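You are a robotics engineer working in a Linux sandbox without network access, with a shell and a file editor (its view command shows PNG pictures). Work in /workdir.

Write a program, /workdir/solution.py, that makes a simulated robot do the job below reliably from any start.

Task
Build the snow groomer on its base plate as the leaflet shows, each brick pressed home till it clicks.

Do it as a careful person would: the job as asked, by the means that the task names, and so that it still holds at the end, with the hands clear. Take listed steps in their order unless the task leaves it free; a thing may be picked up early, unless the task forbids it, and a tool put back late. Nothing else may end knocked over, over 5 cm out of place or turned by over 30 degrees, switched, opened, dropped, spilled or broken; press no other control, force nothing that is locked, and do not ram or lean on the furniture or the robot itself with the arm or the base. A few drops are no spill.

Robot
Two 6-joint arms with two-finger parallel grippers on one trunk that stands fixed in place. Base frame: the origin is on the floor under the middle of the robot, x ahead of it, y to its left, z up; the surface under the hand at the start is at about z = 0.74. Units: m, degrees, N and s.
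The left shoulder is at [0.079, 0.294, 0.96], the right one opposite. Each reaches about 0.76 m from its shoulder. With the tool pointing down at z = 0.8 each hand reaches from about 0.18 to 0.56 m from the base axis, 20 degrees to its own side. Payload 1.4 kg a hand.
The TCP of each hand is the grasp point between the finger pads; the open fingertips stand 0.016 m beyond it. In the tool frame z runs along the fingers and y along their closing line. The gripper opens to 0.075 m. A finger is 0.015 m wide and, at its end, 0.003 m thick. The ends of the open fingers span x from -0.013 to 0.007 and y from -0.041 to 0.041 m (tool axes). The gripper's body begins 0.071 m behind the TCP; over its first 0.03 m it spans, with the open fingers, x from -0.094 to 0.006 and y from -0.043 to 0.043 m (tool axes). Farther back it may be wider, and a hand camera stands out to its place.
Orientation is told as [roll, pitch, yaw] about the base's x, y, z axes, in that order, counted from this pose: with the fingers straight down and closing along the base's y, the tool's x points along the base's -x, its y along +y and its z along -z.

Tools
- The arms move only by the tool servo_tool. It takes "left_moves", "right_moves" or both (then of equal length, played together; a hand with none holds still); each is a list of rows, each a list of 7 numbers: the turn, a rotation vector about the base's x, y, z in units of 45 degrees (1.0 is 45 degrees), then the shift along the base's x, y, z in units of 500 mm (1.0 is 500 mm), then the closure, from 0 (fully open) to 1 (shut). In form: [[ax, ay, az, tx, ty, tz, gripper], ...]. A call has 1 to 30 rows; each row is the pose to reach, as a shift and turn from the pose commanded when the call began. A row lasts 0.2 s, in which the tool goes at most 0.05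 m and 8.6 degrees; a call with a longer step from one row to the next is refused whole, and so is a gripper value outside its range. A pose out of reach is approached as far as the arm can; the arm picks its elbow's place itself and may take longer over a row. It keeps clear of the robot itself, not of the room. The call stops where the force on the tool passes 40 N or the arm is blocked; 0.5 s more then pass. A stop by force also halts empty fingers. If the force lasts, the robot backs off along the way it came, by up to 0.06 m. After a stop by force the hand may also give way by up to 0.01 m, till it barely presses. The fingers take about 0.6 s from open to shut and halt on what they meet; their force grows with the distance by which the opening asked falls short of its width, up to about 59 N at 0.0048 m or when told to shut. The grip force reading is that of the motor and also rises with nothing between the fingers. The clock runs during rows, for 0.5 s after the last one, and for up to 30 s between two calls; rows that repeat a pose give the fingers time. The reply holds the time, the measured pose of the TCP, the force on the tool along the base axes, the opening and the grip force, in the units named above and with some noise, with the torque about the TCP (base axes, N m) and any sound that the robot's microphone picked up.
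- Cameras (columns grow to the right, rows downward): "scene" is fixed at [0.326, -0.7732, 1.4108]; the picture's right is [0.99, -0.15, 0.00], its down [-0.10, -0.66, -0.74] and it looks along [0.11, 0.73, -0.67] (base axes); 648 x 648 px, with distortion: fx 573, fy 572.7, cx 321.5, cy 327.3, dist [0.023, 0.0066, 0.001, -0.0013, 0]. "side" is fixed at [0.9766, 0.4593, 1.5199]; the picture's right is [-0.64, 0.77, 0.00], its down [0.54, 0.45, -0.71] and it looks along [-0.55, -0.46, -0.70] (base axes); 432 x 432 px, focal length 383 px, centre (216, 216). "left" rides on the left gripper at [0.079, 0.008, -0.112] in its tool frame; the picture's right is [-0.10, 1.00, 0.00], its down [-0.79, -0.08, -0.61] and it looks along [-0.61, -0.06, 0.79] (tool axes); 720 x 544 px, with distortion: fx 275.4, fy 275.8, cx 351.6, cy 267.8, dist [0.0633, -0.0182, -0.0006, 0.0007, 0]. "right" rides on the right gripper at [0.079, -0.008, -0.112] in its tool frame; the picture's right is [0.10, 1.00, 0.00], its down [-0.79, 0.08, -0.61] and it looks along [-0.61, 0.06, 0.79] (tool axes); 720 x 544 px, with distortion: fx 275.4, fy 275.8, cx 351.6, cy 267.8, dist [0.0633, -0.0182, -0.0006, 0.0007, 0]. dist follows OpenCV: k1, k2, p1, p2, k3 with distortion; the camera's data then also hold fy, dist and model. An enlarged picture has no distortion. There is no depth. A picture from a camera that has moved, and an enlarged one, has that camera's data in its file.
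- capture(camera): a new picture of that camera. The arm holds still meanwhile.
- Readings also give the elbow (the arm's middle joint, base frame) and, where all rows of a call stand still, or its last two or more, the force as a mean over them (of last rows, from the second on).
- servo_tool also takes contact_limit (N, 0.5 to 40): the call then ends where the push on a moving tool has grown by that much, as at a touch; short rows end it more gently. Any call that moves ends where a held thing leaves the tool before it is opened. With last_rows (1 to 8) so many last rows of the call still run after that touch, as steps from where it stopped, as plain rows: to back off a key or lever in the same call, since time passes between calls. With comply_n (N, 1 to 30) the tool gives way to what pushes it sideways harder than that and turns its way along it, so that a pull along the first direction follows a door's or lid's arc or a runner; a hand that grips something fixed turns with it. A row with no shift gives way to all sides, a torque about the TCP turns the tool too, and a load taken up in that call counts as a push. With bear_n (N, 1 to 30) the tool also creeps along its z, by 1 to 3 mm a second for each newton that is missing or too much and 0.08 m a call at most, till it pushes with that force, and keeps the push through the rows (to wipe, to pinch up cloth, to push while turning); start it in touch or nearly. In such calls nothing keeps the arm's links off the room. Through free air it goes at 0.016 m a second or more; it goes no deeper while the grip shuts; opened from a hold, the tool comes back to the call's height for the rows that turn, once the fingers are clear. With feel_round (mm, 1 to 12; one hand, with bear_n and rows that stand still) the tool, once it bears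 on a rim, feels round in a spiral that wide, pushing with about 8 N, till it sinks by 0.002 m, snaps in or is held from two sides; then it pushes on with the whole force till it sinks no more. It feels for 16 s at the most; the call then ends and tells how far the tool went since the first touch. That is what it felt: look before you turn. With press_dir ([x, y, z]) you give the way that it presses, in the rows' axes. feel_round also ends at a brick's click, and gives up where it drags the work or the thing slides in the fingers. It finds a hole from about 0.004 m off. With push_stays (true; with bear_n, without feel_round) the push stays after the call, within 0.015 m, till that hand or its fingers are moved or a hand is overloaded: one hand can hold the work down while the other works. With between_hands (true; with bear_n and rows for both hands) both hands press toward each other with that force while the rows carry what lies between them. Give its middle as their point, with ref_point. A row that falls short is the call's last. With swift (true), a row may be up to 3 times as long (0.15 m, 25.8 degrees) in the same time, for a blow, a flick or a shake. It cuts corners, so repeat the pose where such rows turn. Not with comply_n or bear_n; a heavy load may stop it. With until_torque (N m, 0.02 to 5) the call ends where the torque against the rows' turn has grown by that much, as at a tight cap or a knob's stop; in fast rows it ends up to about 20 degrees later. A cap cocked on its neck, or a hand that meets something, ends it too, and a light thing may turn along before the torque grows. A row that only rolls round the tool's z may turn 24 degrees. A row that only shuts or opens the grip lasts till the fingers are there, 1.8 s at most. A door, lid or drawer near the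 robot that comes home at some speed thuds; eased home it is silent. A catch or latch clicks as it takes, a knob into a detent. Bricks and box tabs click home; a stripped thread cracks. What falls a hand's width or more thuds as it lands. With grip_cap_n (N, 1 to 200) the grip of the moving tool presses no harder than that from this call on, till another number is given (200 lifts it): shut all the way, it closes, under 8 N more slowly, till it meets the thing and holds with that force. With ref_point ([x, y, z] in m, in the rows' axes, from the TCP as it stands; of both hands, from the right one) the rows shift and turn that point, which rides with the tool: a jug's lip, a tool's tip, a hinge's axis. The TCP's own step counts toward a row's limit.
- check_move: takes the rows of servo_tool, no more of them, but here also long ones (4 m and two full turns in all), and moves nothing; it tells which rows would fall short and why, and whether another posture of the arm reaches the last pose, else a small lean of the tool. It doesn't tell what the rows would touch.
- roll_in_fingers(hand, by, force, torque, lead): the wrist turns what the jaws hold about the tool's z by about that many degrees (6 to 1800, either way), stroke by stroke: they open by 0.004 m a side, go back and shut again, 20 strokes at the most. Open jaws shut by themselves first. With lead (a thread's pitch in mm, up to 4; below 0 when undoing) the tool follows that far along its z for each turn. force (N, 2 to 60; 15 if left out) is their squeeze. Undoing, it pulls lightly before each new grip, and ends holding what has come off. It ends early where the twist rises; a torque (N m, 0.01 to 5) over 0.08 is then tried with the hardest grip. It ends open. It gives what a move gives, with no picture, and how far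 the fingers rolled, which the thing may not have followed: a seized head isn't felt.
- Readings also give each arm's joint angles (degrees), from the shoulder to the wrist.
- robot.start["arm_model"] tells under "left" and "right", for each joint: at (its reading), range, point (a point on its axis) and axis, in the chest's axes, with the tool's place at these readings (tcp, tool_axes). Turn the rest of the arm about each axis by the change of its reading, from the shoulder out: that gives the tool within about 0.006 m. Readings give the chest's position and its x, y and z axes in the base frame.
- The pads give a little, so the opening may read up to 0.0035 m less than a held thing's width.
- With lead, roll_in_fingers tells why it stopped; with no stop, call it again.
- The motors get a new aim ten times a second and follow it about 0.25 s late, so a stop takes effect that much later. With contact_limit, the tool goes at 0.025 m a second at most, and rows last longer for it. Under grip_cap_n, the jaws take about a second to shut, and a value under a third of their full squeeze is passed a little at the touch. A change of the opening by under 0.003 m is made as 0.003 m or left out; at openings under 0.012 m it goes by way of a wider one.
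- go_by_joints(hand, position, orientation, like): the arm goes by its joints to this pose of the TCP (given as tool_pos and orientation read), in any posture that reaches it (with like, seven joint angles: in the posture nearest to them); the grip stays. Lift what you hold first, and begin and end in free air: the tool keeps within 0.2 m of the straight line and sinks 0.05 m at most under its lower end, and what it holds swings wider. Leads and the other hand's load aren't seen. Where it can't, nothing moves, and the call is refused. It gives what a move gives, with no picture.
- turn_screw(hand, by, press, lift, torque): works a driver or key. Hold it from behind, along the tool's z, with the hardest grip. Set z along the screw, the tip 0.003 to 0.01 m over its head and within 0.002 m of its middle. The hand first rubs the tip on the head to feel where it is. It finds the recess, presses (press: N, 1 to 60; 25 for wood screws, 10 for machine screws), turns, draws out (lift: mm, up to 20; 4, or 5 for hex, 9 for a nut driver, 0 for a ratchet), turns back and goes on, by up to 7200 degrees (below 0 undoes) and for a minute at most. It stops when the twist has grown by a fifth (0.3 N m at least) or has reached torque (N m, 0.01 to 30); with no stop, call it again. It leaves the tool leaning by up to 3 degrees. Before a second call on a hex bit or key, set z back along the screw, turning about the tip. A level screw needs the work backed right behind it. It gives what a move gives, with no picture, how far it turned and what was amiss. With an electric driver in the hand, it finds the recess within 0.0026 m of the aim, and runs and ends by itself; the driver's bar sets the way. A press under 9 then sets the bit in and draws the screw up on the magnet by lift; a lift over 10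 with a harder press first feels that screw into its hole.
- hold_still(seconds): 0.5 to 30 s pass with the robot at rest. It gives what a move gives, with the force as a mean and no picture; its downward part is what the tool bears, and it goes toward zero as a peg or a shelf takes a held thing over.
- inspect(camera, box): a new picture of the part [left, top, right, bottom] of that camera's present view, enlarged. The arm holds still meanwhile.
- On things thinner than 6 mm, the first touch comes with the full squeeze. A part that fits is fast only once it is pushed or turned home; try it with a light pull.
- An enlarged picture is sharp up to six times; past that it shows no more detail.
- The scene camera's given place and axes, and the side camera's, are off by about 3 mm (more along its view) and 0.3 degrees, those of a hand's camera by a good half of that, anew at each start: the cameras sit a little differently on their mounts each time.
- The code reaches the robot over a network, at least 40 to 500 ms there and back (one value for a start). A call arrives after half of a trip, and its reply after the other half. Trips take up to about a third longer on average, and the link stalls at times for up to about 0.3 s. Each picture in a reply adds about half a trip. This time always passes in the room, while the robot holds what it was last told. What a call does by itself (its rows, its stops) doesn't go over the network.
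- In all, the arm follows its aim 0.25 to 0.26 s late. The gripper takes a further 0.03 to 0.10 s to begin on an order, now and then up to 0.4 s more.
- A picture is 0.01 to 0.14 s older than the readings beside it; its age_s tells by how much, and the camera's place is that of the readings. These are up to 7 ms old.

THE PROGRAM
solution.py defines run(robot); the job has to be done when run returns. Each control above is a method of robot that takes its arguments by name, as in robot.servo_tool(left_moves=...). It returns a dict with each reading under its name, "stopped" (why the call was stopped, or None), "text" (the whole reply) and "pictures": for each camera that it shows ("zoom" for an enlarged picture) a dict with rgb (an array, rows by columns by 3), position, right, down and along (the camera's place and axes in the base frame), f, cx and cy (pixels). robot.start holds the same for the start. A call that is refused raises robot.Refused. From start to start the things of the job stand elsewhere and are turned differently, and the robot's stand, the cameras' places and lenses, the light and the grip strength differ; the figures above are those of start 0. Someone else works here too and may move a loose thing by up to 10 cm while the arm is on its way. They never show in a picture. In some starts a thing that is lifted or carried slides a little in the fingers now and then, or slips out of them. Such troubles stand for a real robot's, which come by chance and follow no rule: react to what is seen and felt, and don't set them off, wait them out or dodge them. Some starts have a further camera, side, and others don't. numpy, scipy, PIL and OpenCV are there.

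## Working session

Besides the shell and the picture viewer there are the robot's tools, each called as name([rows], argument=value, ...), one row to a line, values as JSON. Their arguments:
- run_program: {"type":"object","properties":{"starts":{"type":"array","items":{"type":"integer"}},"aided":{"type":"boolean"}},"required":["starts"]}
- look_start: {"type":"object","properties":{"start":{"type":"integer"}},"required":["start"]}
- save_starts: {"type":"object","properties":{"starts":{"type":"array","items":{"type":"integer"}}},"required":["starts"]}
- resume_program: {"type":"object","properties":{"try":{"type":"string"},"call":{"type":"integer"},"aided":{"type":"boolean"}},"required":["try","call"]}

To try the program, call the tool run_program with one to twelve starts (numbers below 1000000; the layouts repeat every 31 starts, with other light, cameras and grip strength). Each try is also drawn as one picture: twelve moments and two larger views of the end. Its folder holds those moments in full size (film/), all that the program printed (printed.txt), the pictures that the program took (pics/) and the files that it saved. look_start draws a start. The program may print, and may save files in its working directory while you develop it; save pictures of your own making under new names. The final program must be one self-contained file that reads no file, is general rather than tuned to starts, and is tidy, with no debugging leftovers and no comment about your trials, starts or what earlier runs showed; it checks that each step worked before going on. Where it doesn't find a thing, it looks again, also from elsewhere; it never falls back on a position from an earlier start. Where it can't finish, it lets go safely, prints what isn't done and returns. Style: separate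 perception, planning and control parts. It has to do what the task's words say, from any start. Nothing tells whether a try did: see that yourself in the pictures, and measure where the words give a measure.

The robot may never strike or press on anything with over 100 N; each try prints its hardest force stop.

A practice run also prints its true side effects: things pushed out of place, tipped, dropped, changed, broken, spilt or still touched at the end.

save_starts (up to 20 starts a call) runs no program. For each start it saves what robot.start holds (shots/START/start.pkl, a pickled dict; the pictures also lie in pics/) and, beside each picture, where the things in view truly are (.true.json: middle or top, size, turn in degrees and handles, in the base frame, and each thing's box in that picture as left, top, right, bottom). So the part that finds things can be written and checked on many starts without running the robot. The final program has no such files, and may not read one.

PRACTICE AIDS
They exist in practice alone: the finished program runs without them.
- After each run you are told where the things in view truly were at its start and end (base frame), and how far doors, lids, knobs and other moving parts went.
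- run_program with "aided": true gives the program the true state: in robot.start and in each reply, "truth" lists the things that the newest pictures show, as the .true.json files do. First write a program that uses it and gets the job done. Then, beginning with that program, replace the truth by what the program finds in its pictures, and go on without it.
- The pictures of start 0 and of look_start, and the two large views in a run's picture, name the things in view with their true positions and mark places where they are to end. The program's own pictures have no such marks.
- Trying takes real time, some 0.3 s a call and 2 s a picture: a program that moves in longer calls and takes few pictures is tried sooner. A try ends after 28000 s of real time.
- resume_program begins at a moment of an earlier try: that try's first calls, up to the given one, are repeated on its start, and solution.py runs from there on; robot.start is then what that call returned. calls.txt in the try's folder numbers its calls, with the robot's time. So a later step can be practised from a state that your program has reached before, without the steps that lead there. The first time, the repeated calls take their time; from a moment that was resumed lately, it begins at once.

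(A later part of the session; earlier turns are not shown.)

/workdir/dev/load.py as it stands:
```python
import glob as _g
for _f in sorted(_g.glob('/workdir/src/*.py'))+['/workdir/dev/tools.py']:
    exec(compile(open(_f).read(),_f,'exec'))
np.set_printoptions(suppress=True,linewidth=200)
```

run_program(starts=[225,226,227,228,229,230,231,232])

```text
start 225: the program ran to its end; ended at 1389 s after 748 calls; force stops 0; side effects: none; picture: runs/056_start225/film.png
truly, at the start (base frame, m): light blue base plate middle [0.596, -0.054, 0.745], turned -100.0 degrees; yellow two-by-four sloped brick middle [0.425, 0.142, 0.752], turned 99.0 degrees; grey two-by-four brick middle [0.579, 0.157, 0.752], turned 48.0 degrees; black two-by-two sloped brick middle [0.614, -0.318, 0.752], turned -79.0 degrees; black two-by-two sloped brick middle [0.372, -0.055, 0.752], turned 126.0 degrees; black two-by-four brick middle [0.408, -0.388, 0.752], turned 59.0 degrees; black two-by-four brick middle [0.446, -0.068, 0.752], turned -62.0 degrees; red two-by-six brick middle [0.414, 0.343, 0.752], turned 76.0 degrees; yellow one-by-two brick middle [0.657, 0.314, 0.752], turned 106.0 degrees; yellow one-by-two brick middle [0.371, 0.239, 0.752], turned -126.0 degrees; red two-by-six brick middle [0.577, -0.209, 0.752], turned 180.0 degrees; white two-by-four brick middle [0.399, 0.031, 0.752], turned -168.0 degrees; red two-by-four sloped brick middle [0.551, -0.504, 0.752], turned 29.0 degrees; red two-by-four building plate middle [0.528, -0.355, 0.745], turned -66.0 degrees; orange round brick middle [0.493, 0.223, 0.752], turned 169.0 degrees; grey round brick middle [0.372, 0.187, 0.752], turned 170.0 degrees
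truly, at the end (base frame, m): light blue base plate middle [0.423, -0.203, 0.745], turned -103.0 degrees; yellow two-by-four sloped brick middle [0.405, -0.281, 0.758], turned -103.0 degrees; grey two-by-four brick middle [0.441, -0.125, 0.758], turned -13.0 degrees; black two-by-two sloped brick middle [0.447, -0.241, 0.758], turned -103.0 degrees; black two-by-two sloped brick middle [0.384, -0.227, 0.758], turned -103.0 degrees; black two-by-four brick middle [0.395, -0.18, 0.758], turned 77.0 degrees; black two-by-four brick middle [0.458, -0.195, 0.758], turned 77.0 degrees; red two-by-six brick middle [0.43, -0.172, 0.777], turned 167.0 degrees; yellow one-by-two brick middle [0.448, -0.233, 0.777], turned 167.0 degrees; yellow one-by-two brick middle [0.386, -0.219, 0.777], turned 167.0 degrees; red two-by-six brick middle [0.423, -0.203, 0.777], turned 167.0 degrees; white two-by-four brick middle [0.423, -0.203, 0.797], turned 167.0 degrees; red two-by-four sloped brick middle [0.43, -0.172, 0.797], turned 77.0 degrees; red two-by-four building plate middle [0.423, -0.203, 0.809], turned -13.0 degrees; orange round brick middle [0.423, -0.203, 0.822], turned 77.0 degrees; grey round brick middle [0.405, -0.174, 0.816], turned -106.0 degrees
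the right hand shut at 17 mm instead of 32 mm

start 226: the program ran to its end; ended at 1349 s after 679 calls; force stops 0; side effects: none; picture: runs/056_start226/film.png
truly, at the start (base frame, m): light blue base plate middle [0.571, -0.113, 0.745], turned 98.0 degrees; yellow two-by-four sloped brick middle [0.55, -0.308, 0.752], turned -15.0 degrees; grey two-by-four brick middle [0.519, 0.051, 0.752], turned -179.0 degrees; black two-by-two sloped brick middle [0.352, -0.379, 0.752], turned -82.0 degrees; black two-by-two sloped brick middle [0.551, -0.447, 0.752], turned 51.0 degrees; black two-by-four brick middle [0.429, -0.502, 0.752], turned 58.0 degrees; black two-by-four brick middle [0.52, 0.143, 0.752], turned -52.0 degrees; red two-by-six brick middle [0.496, 0.334, 0.752], turned 133.0 degrees; yellow one-by-two brick middle [0.404, 0.347, 0.752], turned 15.0 degrees; yellow one-by-two brick middle [0.364, 0.199, 0.752], turned -119.0 degrees; red two-by-six brick middle [0.412, -0.02, 0.752], turned -143.0 degrees; white two-by-four brick middle [0.343, -0.231, 0.752], turned 172.0 degrees; red two-by-four sloped brick middle [0.374, -0.158, 0.752], turned 0.0 degrees; red two-by-four building plate middle [0.454, -0.23, 0.745], turned -98.0 degrees; orange round brick middle [0.405, 0.125, 0.752], turned 66.0 degrees; grey round brick middle [0.452, 0.217, 0.752], turned -140.0 degrees
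truly, at the end (base frame, m): light blue base plate middle [0.498, -0.165, 0.745], turned 103.0 degrees; yellow two-by-four sloped brick middle [0.516, -0.243, 0.758], turned -77.0 degrees; grey two-by-four brick middle [0.481, -0.087, 0.758], turned 13.0 degrees; black two-by-two sloped brick middle [0.474, -0.203, 0.758], turned -77.0 degrees; black two-by-two sloped brick middle [0.537, -0.189, 0.758], turned -77.0 degrees; black two-by-four brick middle [0.464, -0.156, 0.758], turned 103.0 degrees; black two-by-four brick middle [0.526, -0.142, 0.758], turned -77.0 degrees; red two-by-six brick middle [0.491, -0.134, 0.777], turned 13.0 degrees; yellow one-by-two brick middle [0.535, -0.181, 0.777], turned -167.0 degrees; yellow one-by-two brick middle [0.472, -0.196, 0.777], turned -167.0 degrees; red two-by-six brick middle [0.498, -0.165, 0.777], turned -167.0 degrees; white two-by-four brick middle [0.498, -0.165, 0.796], turned 13.0 degrees; red two-by-four sloped brick middle [0.491, -0.134, 0.796], turned 103.0 degrees; red two-by-four building plate middle [0.498, -0.165, 0.809], turned -167.0 degrees; orange round brick middle [0.498, -0.165, 0.822], turned 13.0 degrees; grey round brick middle [0.47, -0.147, 0.816], turned 159.0 degrees
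the black 2x4 brick slipped out of the right hand

start 227: the program ran to its end; ended at 1286 s after 826 calls; force stops 0; side effects: none; picture: runs/056_start227/film.png
truly, at the start (base frame, m): light blue base plate middle [0.505, 0.102, 0.745], turned 5.0 degrees; yellow two-by-four sloped brick middle [0.491, -0.354, 0.752], turned 55.0 degrees; grey two-by-four brick middle [0.532, 0.252, 0.752], turned 173.0 degrees; black two-by-two sloped brick middle [0.605, -0.366, 0.752], turned -71.0 degrees; black two-by-two sloped brick middle [0.602, -0.197, 0.752], turned -94.0 degrees; black two-by-four brick middle [0.424, -0.127, 0.752], turned -93.0 degrees; black two-by-four brick middle [0.496, -0.023, 0.752], turned -102.0 degrees; red two-by-six brick middle [0.687, 0.283, 0.752], turned 52.0 degrees; yellow one-by-two brick middle [0.367, -0.065, 0.752], turned -113.0 degrees; yellow one-by-two brick middle [0.495, 0.324, 0.752], turned -6.0 degrees; red two-by-six brick middle [0.491, -0.126, 0.752], turned -70.0 degrees; white two-by-four brick middle [0.374, -0.204, 0.752], turned -17.0 degrees; red two-by-four sloped brick middle [0.58, -0.271, 0.752], turned -84.0 degrees; red two-by-four building plate middle [0.411, -0.434, 0.745], turned -76.0 degrees; orange round brick middle [0.515, 0.391, 0.752], turned -63.0 degrees; grey round brick middle [0.481, 0.471, 0.752], turned 37.0 degrees
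truly, at the end (base frame, m): light blue base plate middle [0.436, 0.145, 0.745], turned -1.0 degrees; yellow two-by-four sloped brick middle [0.356, 0.146, 0.758], turned 179.0 degrees; grey two-by-four brick middle [0.516, 0.144, 0.758], turned 89.0 degrees; black two-by-two sloped brick middle [0.405, 0.177, 0.758], turned 179.0 degrees; black two-by-two sloped brick middle [0.404, 0.113, 0.758], turned 179.0 degrees; black two-by-four brick middle [0.452, 0.113, 0.758], turned 179.0 degrees; black two-by-four brick middle [0.453, 0.177, 0.758], turned 179.0 degrees; red two-by-six brick middle [0.468, 0.144, 0.777], turned 89.0 degrees; yellow one-by-two brick middle [0.412, 0.113, 0.777], turned -91.0 degrees; yellow one-by-two brick middle [0.413, 0.177, 0.777], turned -91.0 degrees; red two-by-six brick middle [0.436, 0.145, 0.777], turned -91.0 degrees; white two-by-four brick middle [0.436, 0.145, 0.796], turned 89.0 degrees; red two-by-four sloped brick middle [0.468, 0.144, 0.797], turned -1.0 degrees; red two-by-four building plate middle [0.436, 0.145, 0.809], turned 89.0 degrees; orange round brick middle [0.436, 0.145, 0.822], turned 179.0 degrees; grey round brick middle [0.46, 0.169, 0.816], turned -2.0 degrees
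the left hand doesn't get its fingertips down beside the studs
the black 2x2 slope isn't where it was

start 228: the program ran to its end; ended at 1278 s after 741 calls; force stops 0; side effects: none; picture: runs/056_start228/film.png
truly, at the start (base frame, m): light blue base plate middle [0.466, 0.049, 0.745], turned -137.0 degrees; yellow two-by-four sloped brick middle [0.573, -0.265, 0.752], turned 90.0 degrees; grey two-by-four brick middle [0.388, 0.559, 0.752], turned 90.0 degrees; black two-by-two sloped brick middle [0.665, -0.284, 0.752], turned -12.0 degrees; black two-by-two sloped brick middle [0.466, -0.212, 0.752], turned -175.0 degrees; black two-by-four brick middle [0.443, -0.403, 0.752], turned -30.0 degrees; black two-by-four brick middle [0.503, 0.435, 0.752], turned 50.0 degrees; red two-by-six brick middle [0.374, 0.391, 0.752], turned -96.0 degrees; yellow one-by-two brick middle [0.622, 0.271, 0.752], turned -19.0 degrees; yellow one-by-two brick middle [0.554, 0.336, 0.752], turned -112.0 degrees; red two-by-six brick middle [0.389, -0.175, 0.752], turned -89.0 degrees; white two-by-four brick middle [0.643, 0.145, 0.752], turned -80.0 degrees; red two-by-four sloped brick middle [0.435, -0.297, 0.752], turned 100.0 degrees; red two-by-four building plate middle [0.578, -0.153, 0.745], turned 150.0 degrees; orange round brick middle [0.389, 0.216, 0.752], turned 108.0 degrees; grey round brick middle [0.458, 0.271, 0.752], turned 160.0 degrees
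truly, at the end (base frame, m): light blue base plate middle [0.454, 0.043, 0.745], turned -138.0 degrees; yellow two-by-four sloped brick middle [0.395, -0.01, 0.758], turned -138.0 degrees; grey two-by-four brick middle [0.514, 0.097, 0.758], turned -48.0 degrees; black two-by-two sloped brick middle [0.452, -0.002, 0.758], turned -138.0 degrees; black two-by-two sloped brick middle [0.409, 0.046, 0.758], turned -138.0 degrees; black two-by-four brick middle [0.488, 0.03, 0.758], turned 42.0 degrees; black two-by-four brick middle [0.445, 0.078, 0.758], turned 42.0 degrees; red two-by-six brick middle [0.454, 0.043, 0.777], turned 132.0 degrees; yellow one-by-two brick middle [0.458, 0.003, 0.777], turned -48.0 degrees; yellow one-by-two brick middle [0.415, 0.051, 0.777], turned 132.0 degrees; red two-by-six brick middle [0.478, 0.064, 0.777], turned 132.0 degrees; white two-by-four brick middle [0.454, 0.043, 0.797], turned -48.0 degrees; red two-by-four sloped brick middle [0.478, 0.064, 0.797], turned 42.0 degrees; red two-by-four building plate middle [0.454, 0.043, 0.809], turned -48.0 degrees; orange round brick middle [0.454, 0.043, 0.822], turned -48.0 degrees; grey round brick middle [0.456, 0.077, 0.816], turned 11.0 degrees
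the black 2x2 slope isn't where it was

start 229: the program ran to its end; ended at 1161 s after 666 calls; force stops 0; side effects: none; picture: runs/056_start229/film.png
truly, at the start (base frame, m): light blue base plate middle [0.552, -0.203, 0.745], turned 29.0 degrees; yellow two-by-four sloped brick middle [0.392, -0.027, 0.752], turned 98.0 degrees; grey two-by-four brick middle [0.534, 0.192, 0.752], turned 88.0 degrees; black two-by-two sloped brick middle [0.406, -0.435, 0.752], turned -12.0 degrees; black two-by-two sloped brick middle [0.441, -0.365, 0.752], turned -101.0 degrees; black two-by-four brick middle [0.563, -0.407, 0.752], turned 18.0 degrees; black two-by-four brick middle [0.387, 0.055, 0.752], turned -89.0 degrees; red two-by-six brick middle [0.438, 0.245, 0.752], turned -28.0 degrees; yellow one-by-two brick middle [0.304, 0.262, 0.752], turned 129.0 degrees; yellow one-by-two brick middle [0.521, -0.042, 0.752], turned 2.0 degrees; red two-by-six brick middle [0.382, -0.531, 0.752], turned 87.0 degrees; white two-by-four brick middle [0.415, 0.138, 0.752], turned 57.0 degrees; red two-by-four sloped brick middle [0.375, -0.292, 0.752], turned 11.0 degrees; red two-by-four building plate middle [0.504, -0.487, 0.745], turned 3.0 degrees; orange round brick middle [0.326, -0.197, 0.752], turned -93.0 degrees; grey round brick middle [0.454, 0.072, 0.752], turned 8.0 degrees
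truly, at the end (base frame, m): light blue base plate middle [0.493, -0.24, 0.745], turned 88.0 degrees; yellow two-by-four sloped brick middle [0.49, -0.32, 0.758], turned -92.0 degrees; grey two-by-four brick middle [0.496, -0.16, 0.758], turned 178.0 degrees; black two-by-two sloped brick middle [0.524, -0.273, 0.758], turned -92.0 degrees; black two-by-two sloped brick middle [0.46, -0.271, 0.758], turned -92.0 degrees; black two-by-four brick middle [0.526, -0.225, 0.758], turned 88.0 degrees; black two-by-four brick middle [0.462, -0.223, 0.758], turned -92.0 degrees; red two-by-six brick middle [0.494, -0.208, 0.777], turned 178.0 degrees; yellow one-by-two brick middle [0.524, -0.265, 0.777], turned -2.0 degrees; yellow one-by-two brick middle [0.46, -0.263, 0.777], turned 178.0 degrees; red two-by-six brick middle [0.493, -0.24, 0.777], turned 178.0 degrees; white two-by-four brick middle [0.493, -0.24, 0.796], turned -2.0 degrees; red two-by-four sloped brick middle [0.494, -0.208, 0.797], turned 88.0 degrees; red two-by-four building plate middle [0.493, -0.24, 0.809], turned -2.0 degrees; orange round brick middle [0.493, -0.24, 0.822], turned -92.0 degrees; grey round brick middle [0.47, -0.215, 0.816], turned 66.0 degrees

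start 230: the program ran to its end; ended at 1186 s after 750 calls; force stops 0; side effects: none; picture: runs/056_start230/film.png
truly, at the start (base frame, m): light blue base plate middle [0.535, -0.019, 0.745], turned -87.0 degrees; yellow two-by-four sloped brick middle [0.405, 0.19, 0.752], turned -59.0 degrees; grey two-by-four brick middle [0.645, 0.149, 0.752], turned 6.0 degrees; black two-by-two sloped brick middle [0.399, -0.297, 0.752], turned 7.0 degrees; black two-by-two sloped brick middle [0.411, 0.009, 0.752], turned 63.0 degrees; black two-by-four brick middle [0.634, -0.411, 0.752], turned -75.0 degrees; black two-by-four brick middle [0.553, 0.229, 0.752], turned -50.0 degrees; red two-by-six brick middle [0.72, 0.253, 0.752], turned 101.0 degrees; yellow one-by-two brick middle [0.387, 0.336, 0.752], turned -157.0 degrees; yellow one-by-two brick middle [0.369, 0.083, 0.752], turned -124.0 degrees; red two-by-six brick middle [0.45, -0.214, 0.752], turned -95.0 degrees; white two-by-four brick middle [0.392, 0.453, 0.752], turned 12.0 degrees; red two-by-four sloped brick middle [0.561, -0.189, 0.752], turned 85.0 degrees; red two-by-four building plate middle [0.53, -0.305, 0.745], turned -177.0 degrees; orange round brick middle [0.503, 0.309, 0.752], turned -46.0 degrees; grey round brick middle [0.491, 0.178, 0.752], turned -113.0 degrees
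truly, at the end (base frame, m): light blue base plate middle [0.429, -0.069, 0.745], turned -75.0 degrees; yellow two-by-four sloped brick middle [0.408, 0.008, 0.758], turned 105.0 degrees; grey two-by-four brick middle [0.449, -0.146, 0.758], turned 15.0 degrees; black two-by-two sloped brick middle [0.451, -0.03, 0.758], turned 105.0 degrees; black two-by-two sloped brick middle [0.389, -0.046, 0.758], turned 105.0 degrees; black two-by-four brick middle [0.402, -0.093, 0.758], turned 105.0 degrees; black two-by-four brick middle [0.464, -0.076, 0.758], turned -75.0 degrees; red two-by-six brick middle [0.437, -0.1, 0.777], turned -165.0 degrees; yellow one-by-two brick middle [0.391, -0.054, 0.777], turned -165.0 degrees; yellow one-by-two brick middle [0.453, -0.038, 0.777], turned 15.0 degrees; red two-by-six brick middle [0.429, -0.069, 0.777], turned -165.0 degrees; white two-by-four brick middle [0.429, -0.069, 0.796], turned 15.0 degrees; red two-by-four sloped brick middle [0.437, -0.1, 0.797], turned -75.0 degrees; red two-by-four building plate middle [0.429, -0.069, 0.809], turned 15.0 degrees; orange round brick middle [0.429, -0.069, 0.822], turned -165.0 degrees; grey round brick middle [0.458, -0.086, 0.816], turned -3.0 degrees
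the yellow 2x4 slope isn't where it was

start 231: the program ran to its end; ended at 1412 s after 781 calls; force stops 0; side effects: none; picture: runs/056_start231/film.png
truly, at the start (base frame, m): light blue base plate middle [0.487, -0.054, 0.745], turned 96.0 degrees; yellow two-by-four sloped brick middle [0.36, -0.115, 0.752], turned -121.0 degrees; grey two-by-four brick middle [0.473, 0.374, 0.752], turned 98.0 degrees; black two-by-two sloped brick middle [0.442, -0.33, 0.752], turned -83.0 degrees; black two-by-two sloped brick middle [0.553, -0.314, 0.752], turned -10.0 degrees; black two-by-four brick middle [0.639, -0.132, 0.752], turned 60.0 degrees; black two-by-four brick middle [0.622, 0.157, 0.752], turned -89.0 degrees; red two-by-six brick middle [0.582, 0.338, 0.752], turned 125.0 degrees; yellow one-by-two brick middle [0.416, 0.45, 0.752], turned 2.0 degrees; yellow one-by-two brick middle [0.545, 0.149, 0.752], turned 156.0 degrees; red two-by-six brick middle [0.601, 0.035, 0.752], turned -86.0 degrees; white two-by-four brick middle [0.398, 0.114, 0.752], turned -36.0 degrees; red two-by-four sloped brick middle [0.442, -0.223, 0.752], turned 25.0 degrees; red two-by-four building plate middle [0.457, -0.457, 0.745], turned 128.0 degrees; orange round brick middle [0.388, 0.374, 0.752], turned -176.0 degrees; grey round brick middle [0.444, 0.294, 0.752], turned 72.0 degrees
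truly, at the end (base frame, m): light blue base plate middle [0.457, -0.054, 0.745], turned 118.0 degrees; yellow two-by-four sloped brick middle [0.494, -0.124, 0.758], turned -62.0 degrees; grey two-by-four brick middle [0.419, 0.017, 0.758], turned -152.0 degrees; black two-by-two sloped brick middle [0.443, -0.097, 0.758], turned -62.0 degrees; black two-by-two sloped brick middle [0.5, -0.067, 0.758], turned -62.0 degrees; black two-by-four brick middle [0.421, -0.055, 0.758], turned 118.0 degrees; black two-by-four brick middle [0.477, -0.025, 0.758], turned -62.0 degrees; red two-by-six brick middle [0.457, -0.054, 0.777], turned -152.0 degrees; yellow one-by-two brick middle [0.44, -0.09, 0.777], turned -152.0 degrees; yellow one-by-two brick middle [0.496, -0.06, 0.777], turned -152.0 degrees; red two-by-six brick middle [0.442, -0.025, 0.777], turned -152.0 degrees; white two-by-four brick middle [0.457, -0.054, 0.797], turned 28.0 degrees; red two-by-four sloped brick middle [0.442, -0.025, 0.797], turned 118.0 degrees; red two-by-four building plate middle [0.457, -0.054, 0.809], turned 28.0 degrees; orange round brick middle [0.457, -0.054, 0.822], turned 118.0 degrees; grey round brick middle [0.424, -0.044, 0.816], turned 36.0 degrees
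the grey 2x4 brick isn't where it was
the yellow 1x2 brick doesn't go onto its studs

start 232: the program ran to its end; ended at 1184 s after 659 calls; force stops 0; side effects: none; picture: runs/056_start232/film.png
truly, at the start (base frame, m): light blue base plate middle [0.549, -0.213, 0.745], turned -179.0 degrees; yellow two-by-four sloped brick middle [0.382, -0.242, 0.752], turned 24.0 degrees; grey two-by-four brick middle [0.396, 0.064, 0.752], turned -138.0 degrees; black two-by-two sloped brick middle [0.425, -0.53, 0.752], turned -14.0 degrees; black two-by-two sloped brick middle [0.453, -0.456, 0.752], turned -157.0 degrees; black two-by-four brick middle [0.342, -0.46, 0.752], turned 7.0 degrees; black two-by-four brick middle [0.501, 0.337, 0.752], turned -22.0 degrees; red two-by-six brick middle [0.562, 0.229, 0.752], turned -98.0 degrees; yellow one-by-two brick middle [0.409, 0.282, 0.752], turned -93.0 degrees; yellow one-by-two brick middle [0.429, -0.026, 0.752], turned 75.0 degrees; red two-by-six brick middle [0.382, -0.352, 0.752], turned -100.0 degrees; white two-by-four brick middle [0.548, 0.056, 0.752], turned 135.0 degrees; red two-by-four sloped brick middle [0.487, -0.385, 0.752], turned -137.0 degrees; red two-by-four building plate middle [0.521, -0.096, 0.745], turned 163.0 degrees; orange round brick middle [0.386, -0.119, 0.752], turned 93.0 degrees; grey round brick middle [0.315, -0.114, 0.752], turned 52.0 degrees
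truly, at the end (base frame, m): light blue base plate middle [0.467, -0.234, 0.745], turned 152.0 degrees; yellow two-by-four sloped brick middle [0.396, -0.197, 0.758], turned 152.0 degrees; grey two-by-four brick middle [0.538, -0.271, 0.758], turned -118.0 degrees; black two-by-two sloped brick middle [0.424, -0.247, 0.758], turned 152.0 degrees; black two-by-two sloped brick middle [0.454, -0.191, 0.758], turned 152.0 degrees; black two-by-four brick middle [0.496, -0.213, 0.758], turned -28.0 degrees; black two-by-four brick middle [0.467, -0.27, 0.758], turned -28.0 degrees; red two-by-six brick middle [0.496, -0.249, 0.777], turned -118.0 degrees; yellow one-by-two brick middle [0.431, -0.251, 0.777], turned -118.0 degrees; yellow one-by-two brick middle [0.461, -0.194, 0.777], turned 62.0 degrees; red two-by-six brick middle [0.467, -0.234, 0.777], turned -118.0 degrees; white two-by-four brick middle [0.467, -0.234, 0.797], turned -118.0 degrees; red two-by-four sloped brick middle [0.496, -0.249, 0.797], turned -28.0 degrees; red two-by-four building plate middle [0.467, -0.234, 0.809], turned -118.0 degrees; orange round brick middle [0.467, -0.234, 0.822], turned -28.0 degrees; grey round brick middle [0.5, -0.224, 0.816], turned 51.0 degrees
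```

```bash
cd /workdir; md5sum solution.py bak/055/solution.py 2>/dev/null; wc -l solution.py; ls; echo; cat dev/verify.py; ls -d */ | head -50
```

```text
2e2de694e8a85616dd2ca1deb63f8995  solution.py
2e2de694e8a85616dd2ca1deb63f8995  bak/055/solution.py
3008 solution.py
__pycache__
bak
data
dev
exp
pics
runs
shots
solution.py
src
start0
view

# reads lines "start x y z turn ..." (mm, degrees) in the order of the truth listing; checks them against the leaflet
import sys
exec(open('/workdir/dev/load.py').read())
ORDER=[YELLOW_SLOPE,GREY_2X4,BLACK_SLOPE,BLACK_SLOPE,BLACK_2X4,BLACK_2X4,RED_2X6,YELLOW_1X2,YELLOW_1X2,RED_2X6,WHITE_2X4,RED_SLOPE,RED_PLATE,ORANGE_ROUND,GREY_ROUND]
for line in sys.stdin:
    n=[float(x) for x in line.replace(';',' ').split()]
    if not n: continue
    T=np.array(n[1:]).reshape(16,4); best=None
    for flip in (0,180):
        P=upright(*T[0,:2]/1e3,T[0,2]/1e3-THIN/2,np.radians(T[0,3]+flip)); left=list(LEAFLET); rows=[]
        for s,t in zip(ORDER,T[1:]):
            seat=min((x for x in left if x.shape is s),key=lambda x:np.linalg.norm((P@x.pose)[:2,3]-t[:2]/1e3)); left.remove(seat); Q=P@seat.pose
            turn_=0 if s.form=='round' else np.degrees(wrap(np.radians(t[3]+(0 if s.form=='slope' else 90))-yaw_of(Q),s.period))
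            rows.append((np.linalg.norm(Q[:2,3]*1e3-t[:2]),abs(t[2]-(Q[2,3]+s.height/2)*1e3),abs(turn_)))
        w=np.max(rows,0)
        if best is None or w[0]<best[0]: best=w
    print(int(n[0]),'worst: %.1f mm aside, %.1f mm in height, %.0f deg'%tuple(best),'OK' if best[0]<2.5 and best[1]<1.3 and best[2]<2.5 else 'WRONG')
__pycache__/
bak/
data/
dev/
exp/
pics/
runs/
shots/
src/
start0/
view/
```

```bash
cd /workdir; find . -maxdepth 2 -type d -newer solution.py | sort | head -40; grep -nE "open\(|pickle|truth|imwrite|imread|\.save\(" solution.py | head
```

```text
./__pycache__
./bak
./bak/055
./dev
./runs
./runs/055_start217
./runs/055_start218
./runs/055_start219
./runs/055_start220
./runs/055_start221
./runs/055_start222
./runs/055_start223
./runs/055_start224
./runs/056_start225
./runs/056_start226
./runs/056_start227
./runs/056_start228
./runs/056_start229
./runs/056_start230
./runs/056_start231
./runs/056_start232
```

```bash
cd /workdir; ls runs/056_start225 runs/056_start225/film; ls runs | tail -22; for s in 225 226 227 228 229 230 231 232; do echo "== $s"; cat runs/056_start$s/printed.txt | tail -12; done
```

```text
runs/056_start225:
calls.txt
film
film.png
pics
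printed.txt
solution.py

runs/056_start225/film:
00_0s.png
01_40s.png
02_97s.png
03_152s.png
04_216s.png
05_308s.png
06_477s.png
07_666s.png
08_828s.png
09_972s.png
10_1211s.png
11_1389s.png
054_start211
054_start212
054_start213
054_start214
054_start215
054_start216
055_start217
055_start218
055_start219
055_start220
055_start221
055_start222
055_start223
055_start224
056_start225
056_start226
056_start227
056_start228
056_start229
056_start230
056_start231
056_start232
== 225
the right hand shut at 17 mm instead of 32 mm
== 226
the black 2x4 brick slipped out of the right hand
== 227
the left hand doesn't get its fingertips down beside the studs
the black 2x2 slope isn't where it was
== 228
the black 2x2 slope isn't where it was
== 229
== 230
the yellow 2x4 slope isn't where it was
== 231
the grey 2x4 brick isn't where it was
the yellow 1x2 brick doesn't go onto its studs
== 232
```

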